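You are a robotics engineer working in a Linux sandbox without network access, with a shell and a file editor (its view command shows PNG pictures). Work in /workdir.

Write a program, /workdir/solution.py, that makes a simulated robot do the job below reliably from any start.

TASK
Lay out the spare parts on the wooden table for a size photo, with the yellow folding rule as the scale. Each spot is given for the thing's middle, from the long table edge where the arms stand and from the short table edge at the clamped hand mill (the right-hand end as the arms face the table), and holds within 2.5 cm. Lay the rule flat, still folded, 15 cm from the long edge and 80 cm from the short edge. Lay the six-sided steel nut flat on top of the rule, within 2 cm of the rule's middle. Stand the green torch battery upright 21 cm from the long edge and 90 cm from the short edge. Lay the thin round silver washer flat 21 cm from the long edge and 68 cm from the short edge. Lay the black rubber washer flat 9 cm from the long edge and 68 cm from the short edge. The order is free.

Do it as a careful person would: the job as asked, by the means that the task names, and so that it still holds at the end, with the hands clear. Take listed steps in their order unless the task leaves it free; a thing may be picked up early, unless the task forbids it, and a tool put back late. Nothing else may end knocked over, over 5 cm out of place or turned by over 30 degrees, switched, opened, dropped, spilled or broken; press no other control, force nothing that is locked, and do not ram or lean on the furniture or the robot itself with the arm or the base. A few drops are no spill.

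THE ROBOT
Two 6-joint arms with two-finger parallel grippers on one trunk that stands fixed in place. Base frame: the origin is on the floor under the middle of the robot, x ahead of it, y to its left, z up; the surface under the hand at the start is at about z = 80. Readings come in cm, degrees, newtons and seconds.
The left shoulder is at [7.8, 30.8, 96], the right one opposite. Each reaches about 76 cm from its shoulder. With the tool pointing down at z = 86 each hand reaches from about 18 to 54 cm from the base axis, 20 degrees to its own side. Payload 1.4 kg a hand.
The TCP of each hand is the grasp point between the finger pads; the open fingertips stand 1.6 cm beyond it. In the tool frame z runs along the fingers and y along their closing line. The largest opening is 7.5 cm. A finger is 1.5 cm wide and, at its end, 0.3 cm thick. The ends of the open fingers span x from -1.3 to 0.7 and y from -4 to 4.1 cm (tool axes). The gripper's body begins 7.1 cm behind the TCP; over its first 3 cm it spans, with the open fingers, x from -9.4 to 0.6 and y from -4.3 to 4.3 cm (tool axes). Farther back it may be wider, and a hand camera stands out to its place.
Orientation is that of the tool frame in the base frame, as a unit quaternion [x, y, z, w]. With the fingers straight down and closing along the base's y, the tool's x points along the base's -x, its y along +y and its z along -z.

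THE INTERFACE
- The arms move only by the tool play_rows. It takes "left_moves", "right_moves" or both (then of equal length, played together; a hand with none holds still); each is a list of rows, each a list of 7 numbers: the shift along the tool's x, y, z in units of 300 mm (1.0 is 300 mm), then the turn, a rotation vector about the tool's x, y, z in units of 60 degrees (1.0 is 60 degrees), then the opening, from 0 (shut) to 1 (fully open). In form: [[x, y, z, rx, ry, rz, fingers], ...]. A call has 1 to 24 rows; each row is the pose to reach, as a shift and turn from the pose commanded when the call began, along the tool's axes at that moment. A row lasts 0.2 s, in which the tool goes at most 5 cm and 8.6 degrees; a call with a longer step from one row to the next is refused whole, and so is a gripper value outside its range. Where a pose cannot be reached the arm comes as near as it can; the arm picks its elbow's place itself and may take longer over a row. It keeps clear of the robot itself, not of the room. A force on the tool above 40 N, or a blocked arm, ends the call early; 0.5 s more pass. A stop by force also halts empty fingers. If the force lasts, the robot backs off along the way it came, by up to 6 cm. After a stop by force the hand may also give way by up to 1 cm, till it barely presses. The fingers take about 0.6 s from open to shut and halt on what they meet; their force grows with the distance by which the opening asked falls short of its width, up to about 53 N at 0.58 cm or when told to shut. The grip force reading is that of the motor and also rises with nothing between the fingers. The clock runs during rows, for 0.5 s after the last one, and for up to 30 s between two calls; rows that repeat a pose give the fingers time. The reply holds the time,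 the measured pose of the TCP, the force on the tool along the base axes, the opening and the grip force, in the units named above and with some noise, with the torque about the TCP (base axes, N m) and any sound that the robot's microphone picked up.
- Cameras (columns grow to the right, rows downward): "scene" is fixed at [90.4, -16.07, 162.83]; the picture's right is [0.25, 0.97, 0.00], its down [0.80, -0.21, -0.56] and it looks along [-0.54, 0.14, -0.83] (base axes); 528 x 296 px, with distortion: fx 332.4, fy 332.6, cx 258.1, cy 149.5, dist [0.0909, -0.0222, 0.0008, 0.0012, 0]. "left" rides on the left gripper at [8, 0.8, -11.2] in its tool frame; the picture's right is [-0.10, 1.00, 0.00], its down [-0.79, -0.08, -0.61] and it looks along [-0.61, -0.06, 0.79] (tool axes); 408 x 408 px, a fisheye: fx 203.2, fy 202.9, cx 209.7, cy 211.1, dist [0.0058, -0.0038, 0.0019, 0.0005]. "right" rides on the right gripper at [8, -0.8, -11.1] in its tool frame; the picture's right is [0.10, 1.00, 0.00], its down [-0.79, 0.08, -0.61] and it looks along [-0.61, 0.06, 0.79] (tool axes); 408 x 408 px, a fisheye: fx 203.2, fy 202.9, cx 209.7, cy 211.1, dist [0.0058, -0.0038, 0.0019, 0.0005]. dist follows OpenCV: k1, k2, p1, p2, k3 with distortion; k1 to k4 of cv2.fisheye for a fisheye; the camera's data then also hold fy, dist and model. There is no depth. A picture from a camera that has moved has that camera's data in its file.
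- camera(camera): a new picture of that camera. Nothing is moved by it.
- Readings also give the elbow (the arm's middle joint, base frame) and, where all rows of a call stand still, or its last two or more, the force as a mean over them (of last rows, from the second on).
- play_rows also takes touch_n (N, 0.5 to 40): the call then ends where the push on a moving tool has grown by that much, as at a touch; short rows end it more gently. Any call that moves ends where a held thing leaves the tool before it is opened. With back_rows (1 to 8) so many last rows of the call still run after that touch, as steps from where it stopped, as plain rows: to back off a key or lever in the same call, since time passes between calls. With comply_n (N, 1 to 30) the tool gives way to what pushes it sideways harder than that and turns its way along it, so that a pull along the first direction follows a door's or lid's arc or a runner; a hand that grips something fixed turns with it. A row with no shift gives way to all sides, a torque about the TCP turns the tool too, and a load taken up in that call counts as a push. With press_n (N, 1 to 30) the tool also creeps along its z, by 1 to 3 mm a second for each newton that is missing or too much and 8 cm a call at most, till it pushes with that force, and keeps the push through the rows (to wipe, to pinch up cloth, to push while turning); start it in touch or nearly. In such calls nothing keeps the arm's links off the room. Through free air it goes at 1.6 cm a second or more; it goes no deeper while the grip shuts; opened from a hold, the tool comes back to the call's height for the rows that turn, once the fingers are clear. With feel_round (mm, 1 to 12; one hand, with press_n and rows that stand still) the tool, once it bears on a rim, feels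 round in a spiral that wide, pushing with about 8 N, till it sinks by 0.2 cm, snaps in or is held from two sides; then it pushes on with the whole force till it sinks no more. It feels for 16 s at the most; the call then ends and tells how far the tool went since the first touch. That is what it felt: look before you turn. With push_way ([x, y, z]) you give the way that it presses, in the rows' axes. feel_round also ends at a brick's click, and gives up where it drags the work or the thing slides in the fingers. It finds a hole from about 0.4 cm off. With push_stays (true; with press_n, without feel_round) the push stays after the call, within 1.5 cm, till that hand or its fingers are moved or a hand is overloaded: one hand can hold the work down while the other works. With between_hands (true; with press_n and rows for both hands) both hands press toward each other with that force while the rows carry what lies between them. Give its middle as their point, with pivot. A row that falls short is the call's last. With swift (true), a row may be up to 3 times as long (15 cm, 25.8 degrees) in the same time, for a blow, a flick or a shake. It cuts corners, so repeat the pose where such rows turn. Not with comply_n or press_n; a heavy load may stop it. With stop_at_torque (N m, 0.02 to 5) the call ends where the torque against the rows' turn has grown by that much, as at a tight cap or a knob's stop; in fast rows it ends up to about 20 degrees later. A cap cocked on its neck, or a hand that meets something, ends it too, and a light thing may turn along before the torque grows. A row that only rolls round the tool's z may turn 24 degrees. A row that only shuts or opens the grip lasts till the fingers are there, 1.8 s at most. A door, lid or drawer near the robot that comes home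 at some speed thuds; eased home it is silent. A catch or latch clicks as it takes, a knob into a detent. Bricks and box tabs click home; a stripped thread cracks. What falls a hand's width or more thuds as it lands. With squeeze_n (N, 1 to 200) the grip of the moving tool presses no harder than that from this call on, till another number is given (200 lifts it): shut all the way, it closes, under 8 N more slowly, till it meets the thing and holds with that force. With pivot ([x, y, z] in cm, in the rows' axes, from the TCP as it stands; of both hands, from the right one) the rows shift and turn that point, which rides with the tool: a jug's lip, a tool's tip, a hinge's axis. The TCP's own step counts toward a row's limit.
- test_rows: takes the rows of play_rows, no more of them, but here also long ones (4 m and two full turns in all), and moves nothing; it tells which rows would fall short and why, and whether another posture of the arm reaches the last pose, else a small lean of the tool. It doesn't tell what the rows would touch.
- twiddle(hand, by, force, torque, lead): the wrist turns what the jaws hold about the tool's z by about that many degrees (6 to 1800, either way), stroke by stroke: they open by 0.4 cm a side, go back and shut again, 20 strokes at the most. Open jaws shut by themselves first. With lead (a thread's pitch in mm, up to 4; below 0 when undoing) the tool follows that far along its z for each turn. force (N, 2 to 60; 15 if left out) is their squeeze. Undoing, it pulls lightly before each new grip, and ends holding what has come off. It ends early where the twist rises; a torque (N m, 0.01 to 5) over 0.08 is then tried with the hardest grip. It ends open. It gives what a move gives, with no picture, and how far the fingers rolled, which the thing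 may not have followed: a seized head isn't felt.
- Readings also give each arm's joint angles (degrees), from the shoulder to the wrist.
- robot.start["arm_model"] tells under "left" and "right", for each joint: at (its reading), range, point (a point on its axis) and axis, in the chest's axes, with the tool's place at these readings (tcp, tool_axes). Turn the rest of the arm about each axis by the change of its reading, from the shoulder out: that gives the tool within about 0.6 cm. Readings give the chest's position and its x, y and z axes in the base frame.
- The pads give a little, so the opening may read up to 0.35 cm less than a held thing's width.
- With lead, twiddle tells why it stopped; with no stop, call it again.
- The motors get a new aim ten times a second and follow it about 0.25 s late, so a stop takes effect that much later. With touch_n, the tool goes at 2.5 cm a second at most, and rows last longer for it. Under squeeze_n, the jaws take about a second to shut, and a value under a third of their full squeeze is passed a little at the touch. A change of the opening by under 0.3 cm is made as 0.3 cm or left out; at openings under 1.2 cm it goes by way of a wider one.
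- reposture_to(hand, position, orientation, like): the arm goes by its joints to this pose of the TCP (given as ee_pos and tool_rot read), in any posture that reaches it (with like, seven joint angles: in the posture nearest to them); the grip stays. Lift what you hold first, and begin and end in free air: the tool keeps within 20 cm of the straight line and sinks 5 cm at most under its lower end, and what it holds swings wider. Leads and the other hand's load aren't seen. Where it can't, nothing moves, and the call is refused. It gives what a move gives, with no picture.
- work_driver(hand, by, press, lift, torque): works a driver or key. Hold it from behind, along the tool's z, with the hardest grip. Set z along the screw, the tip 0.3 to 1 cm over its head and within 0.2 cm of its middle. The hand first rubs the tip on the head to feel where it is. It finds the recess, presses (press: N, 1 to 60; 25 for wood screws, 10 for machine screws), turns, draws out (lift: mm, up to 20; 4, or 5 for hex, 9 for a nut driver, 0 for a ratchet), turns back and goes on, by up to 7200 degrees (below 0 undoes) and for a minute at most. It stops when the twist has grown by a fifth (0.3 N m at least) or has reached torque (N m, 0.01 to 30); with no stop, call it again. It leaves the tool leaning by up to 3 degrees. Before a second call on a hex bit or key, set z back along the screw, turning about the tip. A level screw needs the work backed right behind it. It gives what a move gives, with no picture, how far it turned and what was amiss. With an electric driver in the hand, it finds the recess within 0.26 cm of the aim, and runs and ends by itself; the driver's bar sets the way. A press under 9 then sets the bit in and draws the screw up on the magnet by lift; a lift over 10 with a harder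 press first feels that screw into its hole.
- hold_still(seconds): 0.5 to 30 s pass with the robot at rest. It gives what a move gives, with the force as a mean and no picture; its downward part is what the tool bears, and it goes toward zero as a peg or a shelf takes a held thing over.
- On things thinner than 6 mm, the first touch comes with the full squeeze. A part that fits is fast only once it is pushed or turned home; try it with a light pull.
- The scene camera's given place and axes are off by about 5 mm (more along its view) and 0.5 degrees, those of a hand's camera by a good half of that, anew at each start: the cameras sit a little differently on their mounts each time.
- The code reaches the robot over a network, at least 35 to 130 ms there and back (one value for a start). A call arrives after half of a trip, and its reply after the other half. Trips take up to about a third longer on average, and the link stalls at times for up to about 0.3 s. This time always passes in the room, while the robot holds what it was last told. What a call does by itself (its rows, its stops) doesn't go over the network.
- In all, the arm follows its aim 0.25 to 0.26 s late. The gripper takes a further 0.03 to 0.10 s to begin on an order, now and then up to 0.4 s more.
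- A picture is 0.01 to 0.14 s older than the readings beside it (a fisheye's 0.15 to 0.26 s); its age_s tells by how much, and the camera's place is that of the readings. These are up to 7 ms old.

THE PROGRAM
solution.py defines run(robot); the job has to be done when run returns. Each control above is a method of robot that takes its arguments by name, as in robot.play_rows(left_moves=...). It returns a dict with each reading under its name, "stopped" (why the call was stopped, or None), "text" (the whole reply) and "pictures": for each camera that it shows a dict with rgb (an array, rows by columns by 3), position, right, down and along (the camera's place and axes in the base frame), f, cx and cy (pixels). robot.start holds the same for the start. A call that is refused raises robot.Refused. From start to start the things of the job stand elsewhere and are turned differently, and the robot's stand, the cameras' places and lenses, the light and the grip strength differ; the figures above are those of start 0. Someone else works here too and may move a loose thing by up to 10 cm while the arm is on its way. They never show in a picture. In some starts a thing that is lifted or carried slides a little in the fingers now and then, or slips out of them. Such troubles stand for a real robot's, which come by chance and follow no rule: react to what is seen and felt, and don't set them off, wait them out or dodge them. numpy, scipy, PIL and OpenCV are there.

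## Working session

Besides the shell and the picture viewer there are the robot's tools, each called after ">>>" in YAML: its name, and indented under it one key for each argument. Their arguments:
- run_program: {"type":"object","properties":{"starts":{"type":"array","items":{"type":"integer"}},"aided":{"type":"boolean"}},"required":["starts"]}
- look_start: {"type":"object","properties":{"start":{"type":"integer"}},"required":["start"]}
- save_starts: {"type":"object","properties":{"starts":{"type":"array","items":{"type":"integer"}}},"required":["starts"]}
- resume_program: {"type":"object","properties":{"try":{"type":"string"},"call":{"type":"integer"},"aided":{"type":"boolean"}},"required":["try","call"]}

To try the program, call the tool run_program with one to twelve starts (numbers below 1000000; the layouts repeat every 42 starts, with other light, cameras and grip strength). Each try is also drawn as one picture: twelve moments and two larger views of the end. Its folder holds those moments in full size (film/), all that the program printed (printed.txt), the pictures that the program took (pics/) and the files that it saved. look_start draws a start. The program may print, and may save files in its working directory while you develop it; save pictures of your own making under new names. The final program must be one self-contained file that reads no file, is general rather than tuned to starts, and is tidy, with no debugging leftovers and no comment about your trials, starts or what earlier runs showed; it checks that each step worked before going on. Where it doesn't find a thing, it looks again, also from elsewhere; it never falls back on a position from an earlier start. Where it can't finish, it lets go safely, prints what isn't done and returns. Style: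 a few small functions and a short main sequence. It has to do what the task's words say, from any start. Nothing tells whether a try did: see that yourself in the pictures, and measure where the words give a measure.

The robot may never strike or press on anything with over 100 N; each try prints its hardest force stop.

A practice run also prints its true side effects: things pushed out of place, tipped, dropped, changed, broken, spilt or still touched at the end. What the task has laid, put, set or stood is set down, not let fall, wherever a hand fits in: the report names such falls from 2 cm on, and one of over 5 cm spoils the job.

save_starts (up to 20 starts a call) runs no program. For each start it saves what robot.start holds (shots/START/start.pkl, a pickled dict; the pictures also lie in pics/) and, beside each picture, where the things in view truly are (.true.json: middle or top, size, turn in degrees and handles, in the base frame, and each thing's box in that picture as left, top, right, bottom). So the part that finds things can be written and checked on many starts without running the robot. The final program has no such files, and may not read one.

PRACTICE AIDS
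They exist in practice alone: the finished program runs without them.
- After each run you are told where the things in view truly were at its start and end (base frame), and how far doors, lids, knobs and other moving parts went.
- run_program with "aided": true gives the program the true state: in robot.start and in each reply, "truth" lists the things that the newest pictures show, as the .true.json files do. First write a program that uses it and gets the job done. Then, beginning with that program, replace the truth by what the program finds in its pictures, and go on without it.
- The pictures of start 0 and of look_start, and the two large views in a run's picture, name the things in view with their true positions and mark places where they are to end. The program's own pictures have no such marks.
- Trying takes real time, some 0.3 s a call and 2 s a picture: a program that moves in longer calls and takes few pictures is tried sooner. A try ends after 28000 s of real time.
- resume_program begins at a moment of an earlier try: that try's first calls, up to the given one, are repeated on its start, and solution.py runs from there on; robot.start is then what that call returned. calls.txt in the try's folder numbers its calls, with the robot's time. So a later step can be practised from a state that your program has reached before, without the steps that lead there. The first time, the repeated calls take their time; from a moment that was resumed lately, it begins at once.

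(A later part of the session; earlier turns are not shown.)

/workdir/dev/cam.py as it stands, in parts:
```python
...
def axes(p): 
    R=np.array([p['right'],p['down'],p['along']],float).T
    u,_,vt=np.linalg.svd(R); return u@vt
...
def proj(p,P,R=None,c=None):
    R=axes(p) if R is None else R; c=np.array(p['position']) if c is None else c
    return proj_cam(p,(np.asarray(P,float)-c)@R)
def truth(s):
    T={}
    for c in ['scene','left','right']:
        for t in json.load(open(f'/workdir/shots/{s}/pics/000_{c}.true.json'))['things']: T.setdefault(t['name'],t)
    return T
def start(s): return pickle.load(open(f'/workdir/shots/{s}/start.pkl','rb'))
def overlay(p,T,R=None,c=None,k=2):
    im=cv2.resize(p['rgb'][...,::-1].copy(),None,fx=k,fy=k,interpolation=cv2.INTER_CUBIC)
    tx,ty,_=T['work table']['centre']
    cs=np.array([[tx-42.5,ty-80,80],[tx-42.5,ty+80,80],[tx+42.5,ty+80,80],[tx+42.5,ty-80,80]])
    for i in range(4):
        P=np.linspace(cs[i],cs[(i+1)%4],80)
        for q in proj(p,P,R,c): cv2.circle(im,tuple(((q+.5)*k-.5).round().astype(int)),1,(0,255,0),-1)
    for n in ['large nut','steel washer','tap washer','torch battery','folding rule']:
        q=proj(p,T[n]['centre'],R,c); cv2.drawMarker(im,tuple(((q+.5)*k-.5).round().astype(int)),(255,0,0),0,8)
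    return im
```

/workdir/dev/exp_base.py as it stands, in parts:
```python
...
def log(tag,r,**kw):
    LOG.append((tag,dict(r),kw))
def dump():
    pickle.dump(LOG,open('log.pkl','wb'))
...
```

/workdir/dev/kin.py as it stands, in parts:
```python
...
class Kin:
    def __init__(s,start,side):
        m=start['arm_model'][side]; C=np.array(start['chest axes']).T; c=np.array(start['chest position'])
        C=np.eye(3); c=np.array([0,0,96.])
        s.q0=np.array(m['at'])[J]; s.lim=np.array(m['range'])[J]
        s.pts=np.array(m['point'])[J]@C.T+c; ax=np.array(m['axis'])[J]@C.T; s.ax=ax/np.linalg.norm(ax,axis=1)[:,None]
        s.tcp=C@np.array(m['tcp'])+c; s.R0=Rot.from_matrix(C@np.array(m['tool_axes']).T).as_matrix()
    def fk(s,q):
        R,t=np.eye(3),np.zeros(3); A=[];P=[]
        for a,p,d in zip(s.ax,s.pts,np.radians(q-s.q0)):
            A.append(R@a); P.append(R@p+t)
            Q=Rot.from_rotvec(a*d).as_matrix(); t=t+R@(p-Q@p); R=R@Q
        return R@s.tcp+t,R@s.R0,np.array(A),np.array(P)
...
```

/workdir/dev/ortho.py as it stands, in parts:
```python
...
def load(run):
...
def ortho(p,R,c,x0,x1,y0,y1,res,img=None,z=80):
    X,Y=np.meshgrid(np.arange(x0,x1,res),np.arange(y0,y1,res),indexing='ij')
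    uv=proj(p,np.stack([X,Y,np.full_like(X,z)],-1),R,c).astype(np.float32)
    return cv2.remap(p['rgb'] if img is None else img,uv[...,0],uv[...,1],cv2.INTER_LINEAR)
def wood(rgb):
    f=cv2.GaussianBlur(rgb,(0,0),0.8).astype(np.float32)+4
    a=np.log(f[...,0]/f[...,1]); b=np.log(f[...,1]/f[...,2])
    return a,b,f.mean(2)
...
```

View /workdir/v/a.png

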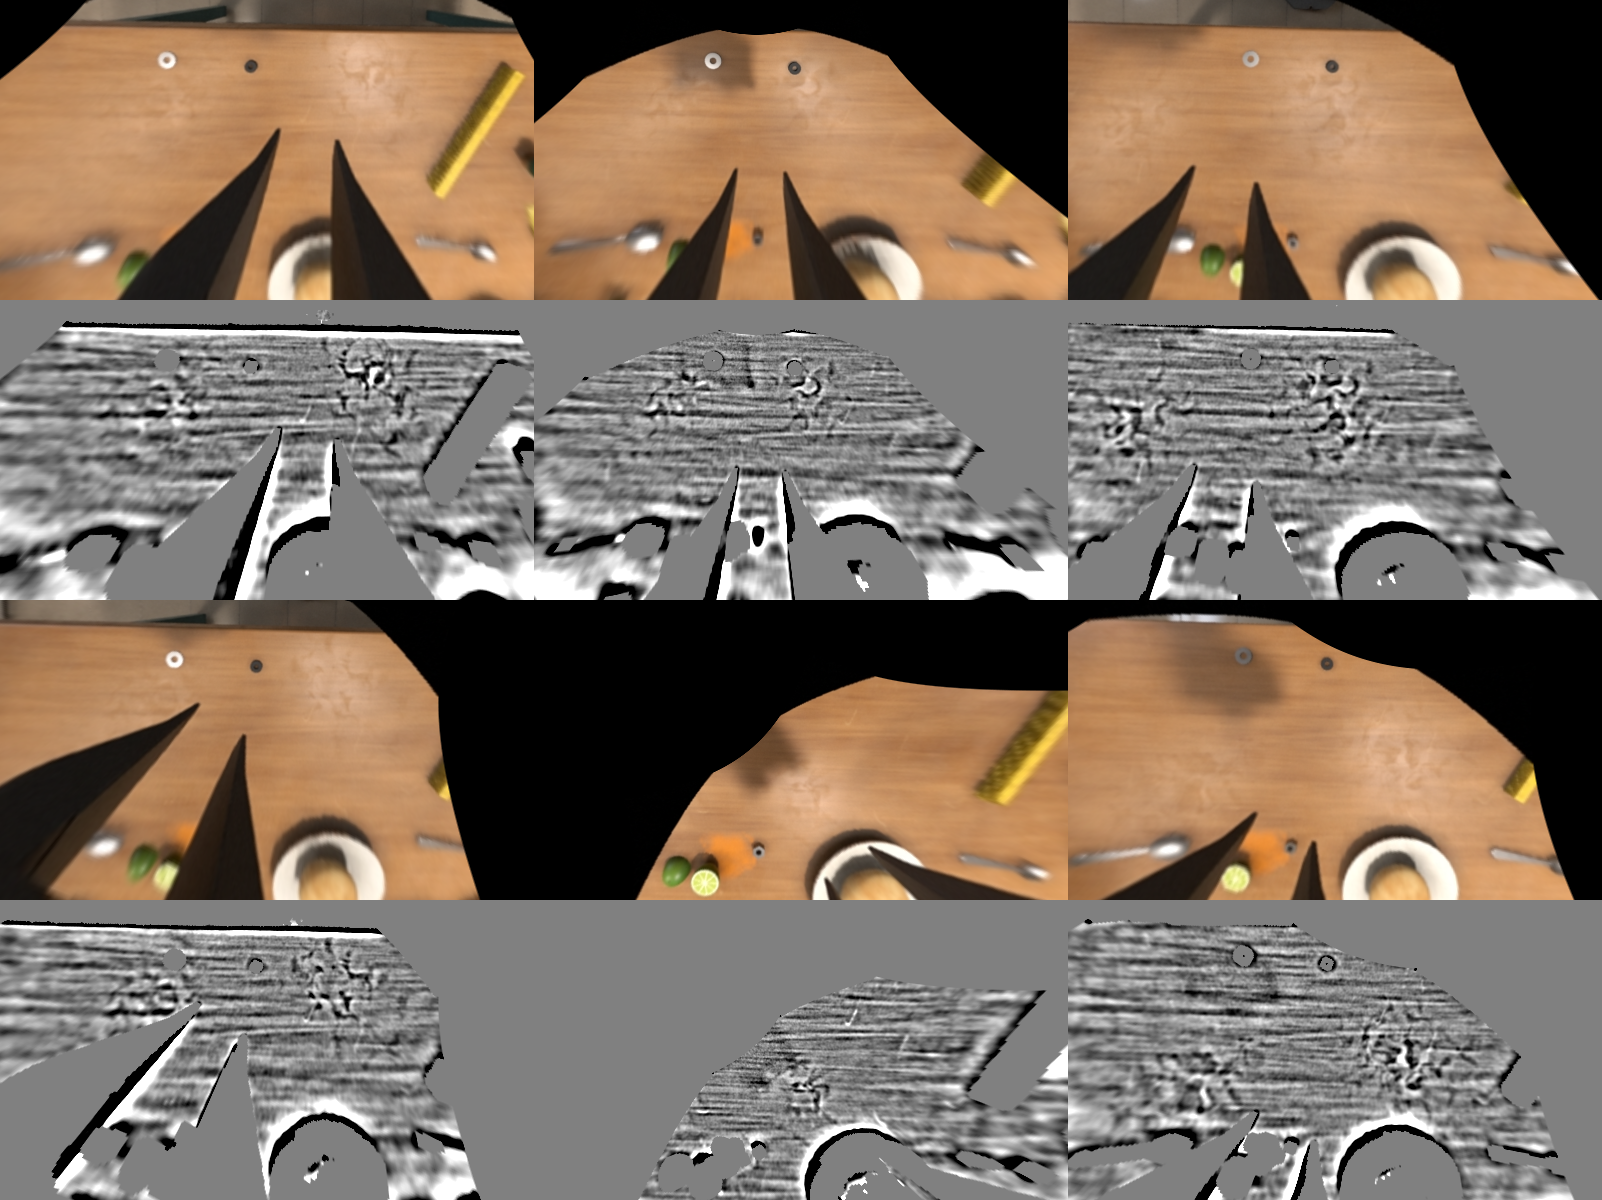

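```bash
cd /workdir/dev; cat > gt.py <<'E'
from ortho import *
from kin import Kin,J
from scipy.optimize import least_squares
from scipy import ndimage as ndi
import sys
def rays(p,uv):
    uv=np.asarray(uv,float); x=(uv[...,0]-p['cx'])/p['f']; y=(uv[...,1]-p['cy'])/p['fy']; rd=np.hypot(x,y)+1e-12; th=rd.copy(); d=p['dist']
    for _ in range(5):
        t2=th*th; th=rd/(1+t2*(d[0]+t2*(d[1]+t2*(d[2]+t2*d[3]))))
    return np.stack([np.sin(th)*x/rd,np.sin(th)*y/rd,np.cos(th)],-1)
def hit(r,R,c,z=80):
    d=r@R.T; return c+d*((z-c[2])/d[...,2])[...,None]
def blob(p,R,c,P,rad,win):
    res=.06
    o=ortho(p,R,c,P[0]-win,P[0]+win,P[1]-win,P[1]+win,res,z=P[2]).astype(np.float32)
    s=(o[...,2]+5)/(o[...,0]+5); s=cv2.GaussianBlur(s,(0,0),1)
    k=np.percentile(s,35); m=ndi.binary_fill_holes(s>k+.4*(0.95-k))
    lab,n=ndi.label(m); best=None
    for i in range(1,n+1):
        I=np.argwhere(lab==i); a=len(I)*res*res
        if I.min()==0 or I.max()>=len(m)-1: continue
        ev=np.linalg.eigvalsh(np.cov(I.T)) if len(I)>9 else [0,1]
        if not .75<a/(np.pi*rad*rad)<1.9 or ev[0]/ev[1]<.4: continue
        q=np.r_[P[:2]-win+I.mean(0)*res,P[2]]
        if best is None or np.linalg.norm(q-P)<np.linalg.norm(best-P): best=q
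    return None if best is None else (best-c)@R/np.linalg.norm(best-c)
def edge(p,R,c,ex,ey,win):
    res=.05; o=ortho(p,R,c,ex-win,ex+win,ey-75,ey+75,res).astype(np.float32)
    out=[]
    for j in range(0,o.shape[1]-40,60):
        s=o[:,j:j+20].mean(1); 
        if s.min()<8: continue
        g=ndi.gaussian_filter1d(s[:,0],2,order=1); i=np.argmax(g)
        if 10<i<len(g)-10 and g[i]>1.5 and s[i+8,0]>1.3*s[i+8,2] and s[i+8,0]>110:
            i=i+.5*(g[i-1]-g[i+1])/(g[i-1]-2*g[i]+g[i+1])
            q=np.array([ex-win+i*res,ey-75+(j+9.5)*res,80]); 
            if np.linalg.norm(q-c)<50: out.append((q-c)@R/np.linalg.norm(q-c))
    return np.array(out).reshape(-1,3)
RES=.2
def band(p,R,c,box):
    a,b,v=wood(p['rgb'])
    m=((a>0.15)&(a<0.55)&(b>0.1)&(b<0.75)&(v>50)&(b<1.8*a)).astype(np.uint8); m[262:]=0
    m=cv2.erode(m,np.ones((9,9))).astype(np.float32)
    l=np.log(p['rgb'].astype(np.float32).mean(2)+10)
    o=ortho(p,R,c,*box,RES/2,img=l); w=(ortho(p,R,c,*box,RES/2,img=m)>.99).astype(np.float32)
    X,Y=np.meshgrid(np.arange(box[0],box[1],RES/2),np.arange(box[2],box[3],RES/2),indexing='ij')
    d2=(X-c[0])**2+(Y-c[1])**2+(c[2]-80)**2; w*=(d2/(c[2]-80)/203<.4)&(X>box[0]+1)
    G=lambda s:cv2.GaussianBlur(o*w,(0,0),s)/(cv2.GaussianBlur(w,(0,0),s)+1e-4)
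    return (np.clip(G(1.5)-G(6),-.03,.03)*w)[::2,::2],w[::2,::2]
def match(A,B,rng):
    (a,wa),(b,wb)=A,B; out=[]; h,w=12,20; r=int(rng/RES)
    for i in range(h+r,a.shape[0]-h-r,h*3//2):
        for j in range(w+r,a.shape[1]-w-r,w*3//2):
            if wa[i-h:i+h,j-w:j+w].mean()<.85 or wb[i-h:i+h,j-w:j+w].mean()<.85: continue
            n=cv2.matchTemplate(b[i-h-r:i+h+r,j-w-r:j+w+r],a[i-h:i+h,j-w:j+w],cv2.TM_CCOEFF_NORMED)
            u,v=np.unravel_index(n.argmax(),n.shape)
            if n[u,v]<.55 or min(u,v)==0 or max(u,v)==2*r: continue
            k=n[u-1:u+2,v-1:v+2]; g=np.array([k[2,1]-k[0,1],k[1,2]-k[1,0]])/2
            xy=(k[2,2]+k[0,0]-k[0,2]-k[2,0])/4
            H=-np.array([[k[2,1]+k[0,1]-2*k[1,1],xy],[xy,k[1,2]+k[1,0]-2*k[1,1]]])
            if np.linalg.eigvalsh(H)[0]<=1e-3: continue
            d=np.linalg.solve(H,g)+[u-r,v-r]
            out.append((np.array([i,j])*RES,(np.array([i,j])+d)*RES,np.linalg.cholesky(H/(1.02-n[u,v])).T*5/RES))
    return out
def solve(run,st,side):
    L,S=load(run); S=[s for s in S if s['side']==side]; T=truth(st)
    for s in S: s['R0']=axes(s['pic']); s['c0']=np.array(s['pic']['position']); s['x']=np.zeros(6)
    pose=lambda s,x:(Rot.from_rotvec(x[:3]).as_matrix()@s['R0'],s['c0']+x[3:])
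    ex=T['work table']['centre'][0]-42.5; ey=T['work table']['centre'][1]
    lm=[(np.array(T[n]['centre'])+[0,0,.0],r) for n,r in [('steel washer',1.2),('tap washer',.9),('large nut',1.0)]]
    box=(ex,ex+34,-60,30) if side=='right' else (ex,ex+34,-25,60)
    for it in range(5):
        for s in S:
            R,c=pose(s,s['x']); s['lm']=[]
            for P,r in lm:
                if np.linalg.norm(P-c)>45 or ((P-c)@R)[2]<0: continue
                b=blob(s['pic'],R,c,P,r,5 if it==0 else 2.6)
                if b is not None: s['lm'].append((P,b))
            s['ed']=edge(s['pic'],R,c,ex,ey,3.5 if it==0 else 1.2)
            if it>0: s['band']=band(s['pic'],R,c,box)
        M=[]
        if it>0:
          for i,a in enumerate(S):
            for j,b in enumerate(S[:i]):
                m=match(a['band'],b['band'],1.0 if it<3 else .6)
                if len(m)<3: continue
                (Ra,ca),(Rb,cb)=pose(a,a['x']),pose(b,b['x'])
                f=lambda k,R,c:(np.c_[np.array([q[k] for q in m])+[box[0],box[2]],np.full(len(m),80)]-c)@R
                M.append((i,j,f(0,Ra,ca),f(1,Rb,cb),np.array([q[2] for q in m])))
        def blocks(X):
            P=[pose(s,x) for s,x in zip(S,X)]; out=[]
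            for i,s in enumerate(S):
                R,c=P[i]; r=[np.cross((Q-c)@R/np.linalg.norm(Q-c),b)*203/.7 for Q,b in s['lm']]
                if len(s['ed']):
                    n=np.cross([0,1,0],np.array([ex,0,80])-c); r.append(s['ed']@R.T@n/np.linalg.norm(n)*203/.7)
                out.append(((i,),np.concatenate(r) if r else np.zeros(0),True))
                out.append(((i,),(X[i]-Xm)/np.array([.02]*3+[.7]*3)*(1 if it>0 else 3),False))
            for i,j,a,b,W in M:
                d=(hit(a,*P[i])-hit(b,*P[j]))[:,:2]; out.append(((i,j),np.einsum('nij,nj->ni',W,d).ravel()*.5,True))
            return out
        X=np.array([s['x'] for s in S])
        for k in range(12):
            Xm=X.mean(0)*(.9 if it==0 else 1); B=blocks(X); n=len(S); H=np.zeros((6*n,6*n)); g=np.zeros(6*n)
            Jb=[{} for _ in B]
            nb=int(np.ceil(np.log2(n)))
            for i in range(n):
              pass
            P=[pose(s,x) for s,x in zip(S,X)]
            def jac(f,i):
                r0=f(*P[i]); return np.stack([(f(*pose(S[i],X[i]+1e-5*np.eye(6)[q]))-r0)/1e-5 for q in range(6)],-1)
            bi=0
            for i,s in enumerate(S):
                def f(R,c):
                    r=[np.cross((Q-c)@R/np.linalg.norm(Q-c),b)*203/.7 for Q,b in s['lm']]
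                    if len(s['ed']):
                        n_=np.cross([0,1,0],np.array([ex,0,80])-c); r.append(s['ed']@R.T@n_/np.linalg.norm(n_)*203/.7)
                    return np.concatenate(r) if r else np.zeros(0)
                Jb[bi]={i:jac(f,i)}; Jb[bi+1]={i:np.diag(1/np.array([.02]*3+[.7]*3))*(1 if it>0 else 3)}; bi+=2
            for i,j,a,b,W in M:
                Jb[bi]={i:jac(lambda R,c:np.einsum('nij,nj->ni',W,hit(a,R,c)[:,:2]).ravel()*.5,i),j:-jac(lambda R,c:np.einsum('nij,nj->ni',W,hit(b,R,c)[:,:2]).ravel()*.5,j)}; bi+=1
            for (ids,r,rob),Js in zip(B,Jb):
                w=1/(1+(r/(2 if it>0 or k>6 else 10))**2) if rob else np.ones(len(r))
                for i in Js:
                    g[6*i:6*i+6]+=Js[i].T@(w*r)
                    for j in Js: H[6*i:6*i+6,6*j:6*j+6]+=Js[i].T@(w[:,None]*Js[j])
            X=X-np.linalg.solve(H,g).reshape(-1,6)
            if it>0 and k>=3: break
        for s,x in zip(S,X): s['x']=x
        B=blocks(X); C=np.sqrt(np.diag(np.linalg.inv(H))).reshape(-1,6)
        print(it,'lm',sum(len(s['lm']) for s in S),'pairs',len(M),sum(len(m[2]) for m in M),'med lm',np.median(np.abs(np.concatenate([b[1] for b in B[:2*n:2]]))).round(2),'med m',np.median(np.abs(np.concatenate([b[1] for b in B[2*n:]]))).round(2) if M else 0,flush=True)
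    for s,c in zip(S,C): s['R'],s['c']=pose(s,s['x']); s['sd']=c; s.pop('band',0)
    pickle.dump((L[0][1],S),open(f'/workdir/dev/gt_{run}_{side}.pkl','wb'))
if __name__=='__main__': solve(sys.argv[1],int(sys.argv[2]),sys.argv[3])
E
export OMP_NUM_THREADS=1; (time python3 gt.py 004_start0 0 right > o0.txt) 2>&1 | grep real & python3 gt.py 004_start8 8 right > o8.txt; wait; cat o0.txt o8.txt
cat > show_gt.py <<'E'
from ortho import *; from kin import *; import sys
np.set_printoptions(suppress=True,linewidth=200)
st,S=pickle.load(open(sys.argv[1],'rb'))
for s in S:
    side=s['side']; p=np.array(s['r'][side+'_ee_pos']); Q=Rot.from_quat(s['r'][side+'_tool_rot']).as_matrix()
    D=s['R']@s['R0'].T; pt=s['c']+D@(p-s['c0'])
    print(np.array(s['r'][side+'_joint angles'])[J].round(),'rot',(Q.T@Rot.from_matrix(D).as_rotvec(degrees=True)).round(1),'tcp',(pt-p).round(2),'sd',np.degrees(s['sd'][:3]).max().round(2),len(s['lm']),len(s['ed']))
E
python3 show_gt.py gt_004_start8_right.pkl
```

```text
real	0m53.566s
0 lm 31 pairs 0 0 med lm 0.23 med m 0
1 lm 29 pairs 269 3539 med lm 0.28 med m 0.28
2 lm 30 pairs 308 4294 med lm 0.29 med m 0.22
3 lm 30 pairs 290 3762 med lm 0.3 med m 0.2
4 lm 31 pairs 290 3754 med lm 0.3 med m 0.2
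0 lm 53 pairs 0 0 med lm 0.27 med m 0
1 lm 52 pairs 250 2405 med lm 0.35 med m 0.25
2 lm 51 pairs 286 2996 med lm 0.37 med m 0.23
3 lm 51 pairs 276 2653 med lm 0.36 med m 0.21
4 lm 51 pairs 276 2667 med lm 0.37 med m 0.21
[28. 12. 83. 85. 90. 28.] rot [2.6 3.1 1.8] tcp [-0.46 -0.99  0.44] sd 0.12 2 24
[29. 14. 97. 60. 96. 39.] rot [3.2 2.6 1.4] tcp [-0.6  -1.05 -0.02] sd 0.11 2 20
[  8.  14. 110.  34.  94.  11.] rot [1.2 4.2 1.5] tcp [-0.83 -0.23 -0.4 ] sd 0.09 3 4
[-7. 14. 92. 65. 92.  8.] rot [1.  4.3 1.6] tcp [-0.75  0.36  0.08] sd 0.12 2 22
[ 13.   8. 108.  58.  97.  47.] rot [3.4 2.5 1.3] tcp [-0.67 -0.29  0.02] sd 0.11 2 17
[ 11.  49.  52.  60.  82. -23.] rot [-1.7  4.5  2.5] tcp [-0.8  -0.68 -0.55] sd 0.22 1 0
[ 9. 35. 62. 75. 95. 34.] rot [2.9 3.4 1.2] tcp [-0.77  0.    0.  ] sd 0.13 3 13
[21. 34. 83. 33. 85. -9.] rot [-0.1  4.9  2.6] tcp [-0.61 -1.23 -0.86] sd 0.19 1 0
[-26.   8.  98.  60.  64. -59.] rot [-3.9  2.4  4. ] tcp [-0.56  0.32 -0.64] sd 0.12 2 14
[ -8.  18. 112.  21.  77. -23.] rot [-1.4  4.1  3.2] tcp [-0.76 -0.14 -0.9 ] sd 0.13 2 0
[ 25.  52.  47.  67. 104.  44.] rot [3.9 3.  0.5] tcp [-1.11 -0.89 -0.86] sd 0.14 3 0
[28. 39. 74. 68. 90. -6.] rot [0.2 4.1 2. ] tcp [-0.24 -1.33  0.43] sd 0.1 3 17
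[ -8.  36.  71.  55. 100.  30.] rot [2.4 3.4 0.9] tcp [-0.71  0.77 -0.46] sd 0.2 1 2
[-14.  41.  55.  82.  90.  -8.] rot [-0.3  4.3  1.7] tcp [-0.5   0.5   0.28] sd 0.13 2 17
[ 0. 43. 55. 64. 97. 21.] rot [1.9 3.8 1.4] tcp [-0.92  0.15 -0.42] sd 0.23 2 0
[ -2.  47.  57.  48. 104.  27.] rot [2.3 3.8 0.7] tcp [-0.76  0.54 -0.89] sd 0.57 0 0
[19. 33. 74. 63. 91.  7.] rot [1.1 4.4 1.9] tcp [-0.7  -0.89  0.02] sd 0.1 3 9
[ 2. 28. 86. 37. 94.  7.] rot [0.7 4.5 1.5] tcp [-0.82  0.07 -0.9 ] sd 0.15 1 0
[-11.   4. 119.  37.  90.   1.] rot [0.3 4.4 1.8] tcp [-0.78  0.52 -0.48] sd 0.14 3 15
[ 10.  10. 113.  48.  96.  37.] rot [2.8 3.  1.4] tcp [-0.72 -0.28 -0.01] sd 0.12 2 18
[24. 32. 81. 46. 88. -4.] rot [0.2 4.6 2.2] tcp [-0.6  -1.29 -0.37] sd 0.12 1 3
[38. 32. 76. 65. 97. 51.] rot [3.8 1.8 1.3] tcp [-0.42 -1.17 -0.03] sd 0.16 2 18
[-10.  36.  62.  52.  97.  12.] rot [1.3 4.1 1.5] tcp [-0.95  0.57 -0.89] sd 0.37 0 0
[ 33.  40.  65.  74.  90. -14.] rot [-0.5  4.5  1.8] tcp [-0.18 -1.51  0.54] sd 0.13 2 16
[20. 21. 95. 46. 98. 24.] rot [2.  3.8 1. ] tcp [-0.81 -0.58 -0.39] sd 0.08 3 3
[11.  5. 96. 71. 95. 25.] rot [2.2 3.7 1.3] tcp [-0.81 -0.32  0.11] sd 0.11 2 22
[ 27.  31.  74.  50. 106.  31.] rot [2.5 3.3 0.7] tcp [-0.63 -0.93 -0.7 ] sd 0.14 1 0
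```

```bash
cd /workdir/dev; export OMP_NUM_THREADS=1; (python3 gt.py 004_start4 4 right; python3 gt.py 004_start4 4 left) > o0.txt & (python3 gt.py 004_start8 8 left; python3 gt.py 004_start0 0 left) > o8.txt; wait
cat > fit_model.py <<'E'
from ortho import *; from kin import *; import sys
from scipy.optimize import least_squares
np.set_printoptions(suppress=True,linewidth=200,precision=2)
def torque(k,q):
    x,Q,A,P=k.fk(q)
    com=[(P[1]+P[2])/2,(P[2]+P[3])/2,(P[3]+P[4])/2,P[5],(P[5]+x)/2]; m=[1.5,1.0,.45,.35,.7]
    t=np.zeros(6)
    for l,(c,mm) in enumerate(zip(com,m)):
        for j in range(l+2): t[j]+=A[j]@np.cross((c-P[j])/100,[0,0,-9.81*mm])
    return t
for run in ['004_start0','004_start4','004_start8']:
  for side in ['right']:
    st,S=pickle.load(open(f'gt_{run}_{side}.pkl','rb')); k=Kin(st,side)
    qs=np.array([np.array(s['r'][side+'_joint angles'])[J] for s in S]); taus=np.array([torque(k,q) for q in qs])
    dq=np.sign(np.diff(qs,axis=0,prepend=qs[:1]))
    for mode in ['off','off+sag','off+sag+back']:
        def res(v,full=False):
            out=[]
            for s,q,tau,sg in zip(S,qs,taus,dq):
                x0,Q0,_,_=k.fk(q); d=v[:6].copy()
                if 'sag' in mode: d=d+v[12:18]*tau
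                if 'back' in mode: d=d+v[18:24]*sg
                x,Q,_,_=k.fk(q+d); D=Q@Q0.T
                R=D@s['R0']@Rot.from_rotvec(v[6:9],degrees=True).as_matrix(); c=x+D@(s['c0']-x0)+Q@v[9:12]
                e=np.r_[Rot.from_matrix(s['R']@R.T).as_rotvec(),s['c']-c]
                out.append(np.r_[np.degrees(e[:3]),e[3:]] if full else e/np.sqrt(s['sd']**2+np.array([.001]*3+[.05]*3)**2))
            return np.array(out) if full else np.r_[np.ravel(out),v/np.array([5]*6+[.5]*3+[.4]*3+[2]*6+[1]*6)]
        f=least_squares(res,np.zeros(24)); v=f.x
        print(run,side,mode,'cost',round(f.cost),'rms',np.sqrt((res(v,True)**2).mean(0)),'\n   off',v[:6],'mount',v[6:12],'sag',v[12:18],'back',v[18:])
E
python3 fit_model.py
```

```text
004_start0 right off cost 1013 rms [0.15 0.16 0.15 0.33 0.39 0.29] 
   off [ 0.29 -2.36  3.2  -4.49 -0.2  -1.1 ] mount [ 0.09  0.09 -0.13  0.54  0.16 -0.03] sag [0. 0. 0. 0. 0. 0.] back [0. 0. 0. 0. 0. 0.]
004_start0 right off+sag cost 899 rms [0.14 0.32 0.15 0.33 0.38 0.2 ] 
   off [ 0.29 -3.62  4.21 -4.3  -0.34 -1.11] mount [ 0.04 -0.03 -0.2   0.5   0.17  0.12] sag [ 0.    0.12 -0.21  0.45  0.87  0.79] back [0. 0. 0. 0. 0. 0.]
004_start0 right off+sag+back cost 869 rms [0.14 0.32 0.14 0.32 0.38 0.2 ] 
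   off [ 0.27 -3.55  4.81 -4.33 -0.32 -1.12] mount [ 0.03 -0.01 -0.18  0.52  0.18  0.1 ] sag [ 0.    0.12 -0.33  0.52  0.66 -0.45] back [-0.   -0.04 -0.05 -0.02 -0.03 -0.1 ]
004_start4 right off cost 876 rms [0.24 0.19 0.21 0.24 0.39 0.24] 
   off [-0.72 -2.24  2.77 -3.85 -2.48  2.03] mount [-0.56  0.23  0.19  0.45  0.02 -0.05] sag [0. 0. 0. 0. 0. 0.] back [0. 0. 0. 0. 0. 0.]
004_start4 right off+sag cost 774 rms [0.23 0.3  0.2  0.24 0.39 0.14] 
   off [-0.75 -3.62  4.52 -3.69 -2.65  2.03] mount [-0.6   0.11  0.08  0.41  0.04  0.1 ] sag [ 0.    0.14 -0.35  0.48  0.95  0.5 ] back [0. 0. 0. 0. 0. 0.]
004_start4 right off+sag+back cost 737 rms [0.22 0.29 0.19 0.23 0.39 0.14] 
   off [-0.78 -3.52  4.93 -3.63 -2.64  2.01] mount [-0.69  0.14  0.11  0.42  0.06  0.09] sag [ 0.    0.14 -0.44  0.53  0.67 -0.9 ] back [ 0.01 -0.02 -0.02 -0.01 -0.09 -0.11]
004_start8 right off cost 790 rms [0.18 0.23 0.15 0.24 0.43 0.25] 
   off [-0.03  2.45 -2.69  4.84  0.67  1.56] mount [-0.19  0.1   0.41 -0.03 -0.21 -0.23] sag [0. 0. 0. 0. 0. 0.] back [0. 0. 0. 0. 0. 0.]
004_start8 right off+sag cost 747 rms [0.19 0.29 0.15 0.25 0.43 0.19] 
   off [ 0.    3.24 -6.46  4.79  0.74  1.58] mount [-0.11  0.13  0.44 -0.03 -0.23 -0.28] sag [-0.   -0.09  0.75 -0.46 -0.88 -0.57] back [0. 0. 0. 0. 0. 0.]
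004_start8 right off+sag+back cost 593 rms [0.18 0.27 0.15 0.24 0.36 0.19] 
   off [ 0.04  3.35 -6.2   4.72  0.67  1.62] mount [-0.2   0.09  0.39 -0.02 -0.27 -0.28] sag [-0.   -0.09  0.68 -0.1  -0.86  0.28] back [-0.23  0.02  0.04  0.12 -0.09 -0.02]
```

```bash
cd /workdir/dev; cat > fit2.py <<'E'
from ortho import *; from kin import *; import sys
from scipy.optimize import least_squares
np.set_printoptions(suppress=True,linewidth=200,precision=2)
for run in ['004_start0','004_start4','004_start8']:
  for side in ['right','left']:
    st,S=pickle.load(open(f'gt_{run}_{side}.pkl','rb')); k=Kin(st,side)
    S=[s for s in S if s['sd'][:3].max()<.006]
    if len(S)<5: continue
    qs=np.array([np.array(s['r'][side+'_joint angles'])[J] for s in S])
    for mode in ['base','sep']:
        def res(v,full=False):
            out=[]
            for s,q in zip(S,qs):
                x0,Q0,A,P=k.fk(q); d=v[:6].copy()
                x,Q,_,_=k.fk(q+d); D=Q@Q0.T
                if mode=='sep': x=k.fk(q+v[12:18])[0]
                if mode=='base': x=x+v[12:15]
                R=D@s['R0']@Rot.from_rotvec(v[6:9],degrees=True).as_matrix(); c=x+D@(s['c0']-x0)+Q@v[9:12]
                e=np.r_[Rot.from_matrix(s['R']@R.T).as_rotvec(),s['c']-c]
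                out.append(np.r_[np.degrees(e[:3]),e[3:]] if full else e/np.sqrt(s['sd']**2+np.array([.001]*3+[.05]*3)**2))
            return np.array(out) if full else np.r_[np.ravel(out),v/np.array([5]*6+[.5]*3+[.4]*3+[5]*6)]
        f=least_squares(res,np.zeros(18)); v=f.x
        print(run,side,len(S),mode,'cost',round(f.cost),'rms',np.sqrt((res(v,True)**2).mean(0)),'\n   off',v[:6],'mount',v[6:12],'x',v[12:18])
E
python3 fit2.py
```

```text
004_start0 right 26 base cost 136 rms [0.12 0.14 0.15 0.06 0.09 0.06] 
   off [-0.25 -0.24 -0.25 -3.25 -0.24 -1.73] mount [ 0.15  0.12  0.05 -0.16  0.1  -0.03] x [-1.72  0.31 -0.4   0.    0.    0.  ]
004_start0 right 26 sep cost 754 rms [0.11 0.14 0.15 0.22 0.37 0.24] 
   off [-0.04 -1.27 -1.27 -1.27 -0.18 -1.5 ] mount [ 0.22  0.11  0.01  0.14 -0.21 -0.17] x [ 0.06 -0.88  1.37 -1.87 -1.09  3.55]
004_start0 left 10 base cost 16 rms [0.16 0.09 0.1  0.09 0.13 0.11] 
   off [ 0.4  -1.07 -1.68  3.46  2.04 -0.32] mount [-0.36 -0.19 -0.21 -0.54  0.11  0.13] x [ 0.36 -0.26 -2.3   0.    0.    0.  ]
004_start0 left 10 sep cost 23 rms [0.16 0.09 0.1  0.12 0.21 0.12] 
   off [ 0.49  0.22  0.23  0.22  2.02 -0.22] mount [-0.31 -0.16 -0.17 -0.53  0.08  0.54] x [ 1.41  0.97 -0.14  1.12  3.96 -0.92]
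004_start4 right 25 base cost 201 rms [0.24 0.17 0.21 0.06 0.06 0.06] 
   off [-0.77 -0.16  0.07 -3.39 -2.51  2.02] mount [-0.42  0.22  0.14 -0.1   0.18  0.12] x [-1.55 -0.29  0.12  0.    0.    0.  ]
004_start4 right 25 sep cost 724 rms [0.24 0.17 0.21 0.17 0.38 0.21] 
   off [-0.68 -1.17 -1.16 -1.16 -2.46  2.06] mount [-0.4   0.2   0.19  0.18 -0.04 -0.18] x [-0.28 -0.99  1.16 -1.71 -1.47  3.69]
004_start4 left 10 base cost 47 rms [0.28 0.21 0.14 0.08 0.04 0.21] 
   off [-0.53  0.43 -0.31  0.82 -1.38  3.21] mount [-0.66 -0.03 -0.04  0.14 -0.02 -0.21] x [-0.01  0.43 -0.06  0.    0.    0.  ]
004_start4 left 10 sep cost 47 rms [0.26 0.19 0.13 0.13 0.09 0.2 ] 
   off [-1.29  0.37  0.37  0.37 -1.33  2.45] mount [-0.8  -0.23 -0.24  0.09  0.09 -0.41] x [-1.02  0.16  0.76 -0.16 -2.62 -1.02]
004_start8 right 25 base cost 148 rms [0.16 0.22 0.16 0.07 0.08 0.1 ] 
   off [ 0.4   0.13 -0.23  4.84  0.62  2.14] mount [-0.31  0.11  0.22  0.57 -0.28 -0.46] x [ 1.7  -0.11 -0.56  0.    0.    0.  ]
004_start8 right 25 sep cost 675 rms [0.15 0.23 0.15 0.19 0.42 0.22] 
   off [0.16 1.58 1.58 1.58 0.62 1.83] mount [-0.33  0.1   0.31  0.24 -0.13 -0.04] x [-0.21  1.39 -1.56  3.24  0.43  0.14]
004_start8 left 10 base cost 26 rms [0.2  0.2  0.09 0.06 0.05 0.11] 
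   off [-0.42 -0.12 -0.    2.72 -1.13  1.79] mount [-0.26 -0.17 -0.15  0.13  0.05 -0.26] x [ 0.97  0.41 -0.6   0.    0.    0.  ]
004_start8 left 10 sep cost 50 rms [0.18 0.19 0.08 0.13 0.24 0.19] 
   off [-0.83  0.9   0.9   0.9  -1.13  1.34] mount [-0.35 -0.24 -0.26 -0.24  0.17 -0.26] x [-0.86  0.66  0.63  0.75 -1.51 -2.24]
```

```bash
cd /workdir; python3 -c "
import cv2,glob
for f in sorted(glob.glob('runs/004_start4/film/*')): print(f,cv2.imread(f).shape)
print(cv2.imread('runs/004_start4/film.png').shape)"
```

```text
runs/004_start4/film/00_0s.png (400, 640, 3)
runs/004_start4/film/01_6s.png (400, 640, 3)
runs/004_start4/film/02_18s.png (400, 640, 3)
runs/004_start4/film/03_24s.png (400, 640, 3)
runs/004_start4/film/04_30s.png (400, 640, 3)
runs/004_start4/film/05_41s.png (400, 640, 3)
runs/004_start4/film/06_46s.png (400, 640, 3)
runs/004_start4/film/07_59s.png (400, 640, 3)
runs/004_start4/film/08_65s.png (400, 640, 3)
runs/004_start4/film/09_71s.png (400, 640, 3)
runs/004_start4/film/10_84s.png (400, 640, 3)
runs/004_start4/film/11_84s.png (400, 640, 3)
(1000, 1280, 3)
```

View /workdir/runs/004_start4/film.png

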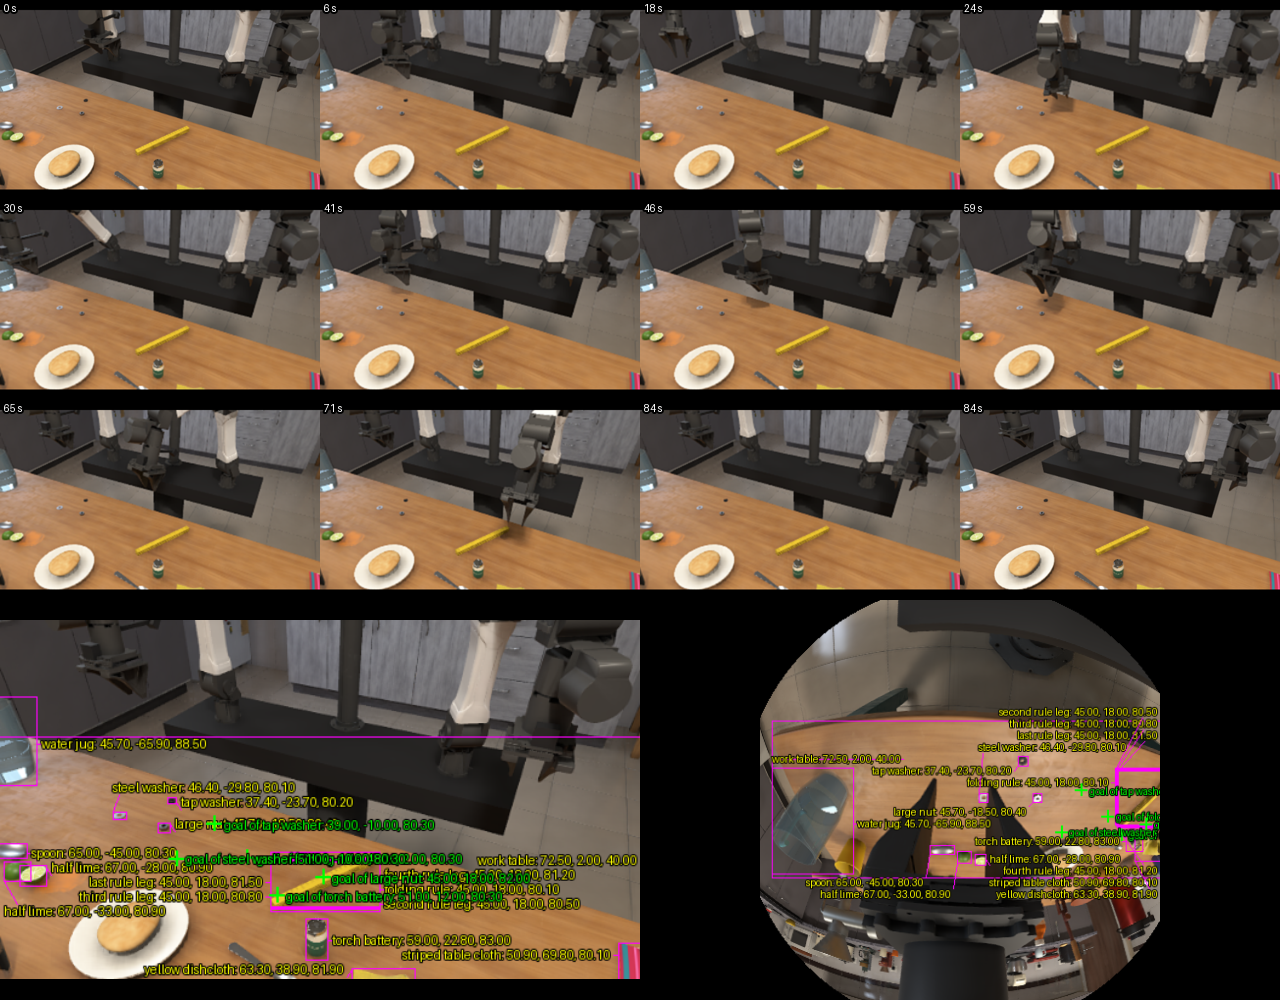

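```bash
cd /workdir/dev; cat > tips.py <<'E'
from ortho import *; from sheet import *
from gt import rays
from scipy import ndimage as ndi
np.set_printoptions(suppress=True,linewidth=200,precision=2)
def tip(p,uv,k=4,r=18):
    M=np.array([[1/k,0,uv[0]-r],[0,1/k,uv[1]-r]])
    o=cv2.warpAffine(p['rgb'][...,0],M,(2*r*k,2*r*k),flags=cv2.INTER_CUBIC|cv2.WARP_INVERSE_MAP).astype(float)
    lo,hi=np.percentile(o,2),np.median(o)
    if hi<lo+60: return None
    lab,n=ndi.label(o<(lo+hi)/2); i=lab[-1]; i=i[i>0]
    if not len(i): return None
    I=np.argwhere(lab==np.bincount(i).argmax()); t=I[I[:,0]<=I[:,0].min()+1].mean(0)
    return M@[t[1],t[0],1]
def toolcam(r,side,p):
    Q=Rot.from_quat(r[side+'_tool_rot']).as_matrix(); return Q.T@axes(p),Q.T@(p['position']-np.array(r[side+'_ee_pos']))
out={}
for s in range(32):
    d=start(s)
    for side in ['left','right']:
        p=d['pictures'][side]; R,c=toolcam(d,side,p)
        P=[]
        for sg in (-1,1):
            t=tip(p,proj(p,[0.5,sg*3.85,1.6],R,c))
            if t is None: break
            v=R@rays(p,t); P.append(c+v*(1.6-c[2])/v[2])
        if len(P)==2: out.setdefault(side,[]).append(np.r_[P[0][:2],P[1][:2],c])
for side in out:
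    a=np.array(out[side]); print(side,len(a),np.median(a,0),a.std(0), np.median(a[:,3]-a[:,1]),(a[:,3]-a[:,1]).std(), np.median(a[:,2]-a[:,0]),(a[:,2]-a[:,0]).std())
for run in ['004_start0','004_start4','004_start8']:
    L,S=load(run)
    for side in ['left','right']:
        a=[]
        for s in S:
            if s['side']!=side: continue
            p=s['pic']; R,c=toolcam(s['r'],side,p); P=[]
            for sg in (-1,1):
                t=tip(p,proj(p,[0.5,sg*(s['g']/2+.1),1.6],R,c))
                if t is None: break
                v=R@rays(p,t); P.append(c+v*(1.6-c[2])/v[2])
            if len(P)==2: a.append(np.r_[P[0][:2],P[1][:2],P[1][1]-P[0][1],s['g']])
        a=np.array(a); print(run,side,a[0],np.median(a[1:],0),np.median(abs(a[1:]-np.median(a[1:],0)),0))
E
python3 tips.py
```

```text
left 29 [  0.62  -4.01   0.65   3.96   8.09   0.83 -11.1 ] [0.31 0.33 0.47 0.38 0.11 0.11 0.02] 7.904737007727466 0.48772004267569785 0.013984971682075908 0.41270221951571695
right 31 [  0.62  -4.02   0.63   3.9    8.02  -0.8  -11.16] [0.21 0.21 0.22 0.22 0.04 0.04 0.02] 7.92949139615805 0.18441620873171422 0.007779162113242144 0.032247984711274436
004_start0 left [ 0.73 -4.38  0.7   3.83  8.21  7.49] [ 0.67 -2.47  0.69  1.86  4.34  3.8 ] [0.03 0.03 0.02 0.03 0.01 0.  ]
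004_start0 right [ 0.46 -4.27  0.42  3.85  8.11  7.49] [ 0.43 -2.33  0.41  1.95  4.28  3.8 ] [0.04 0.02 0.02 0.02 0.01 0.  ]
004_start4 left [ 0.64 -3.81  0.65  3.99  7.8   7.5 ] [ 0.68 -2.    0.69  2.14  4.15  3.8 ] [0.01 0.05 0.02 0.04 0.02 0.  ]
004_start4 right [ 0.66 -4.34  0.67  3.73  8.07  7.5 ] [ 0.66 -2.46  0.66  1.83  4.28  3.8 ] [0.02 0.03 0.02 0.02 0.01 0.  ]
004_start8 left [ 0.62 -3.86  0.47  4.03  7.9   7.49] [ 0.5  -2.04  0.45  2.15  4.19  3.81] [0.01 0.04 0.02 0.04 0.02 0.  ]
004_start8 right [ 0.19 -3.79  0.16  4.03  7.82  7.49] [ 0.17 -1.97  0.13  2.15  4.11  3.81] [0.02 0.01 0.02 0.02 0.01 0.  ]
```

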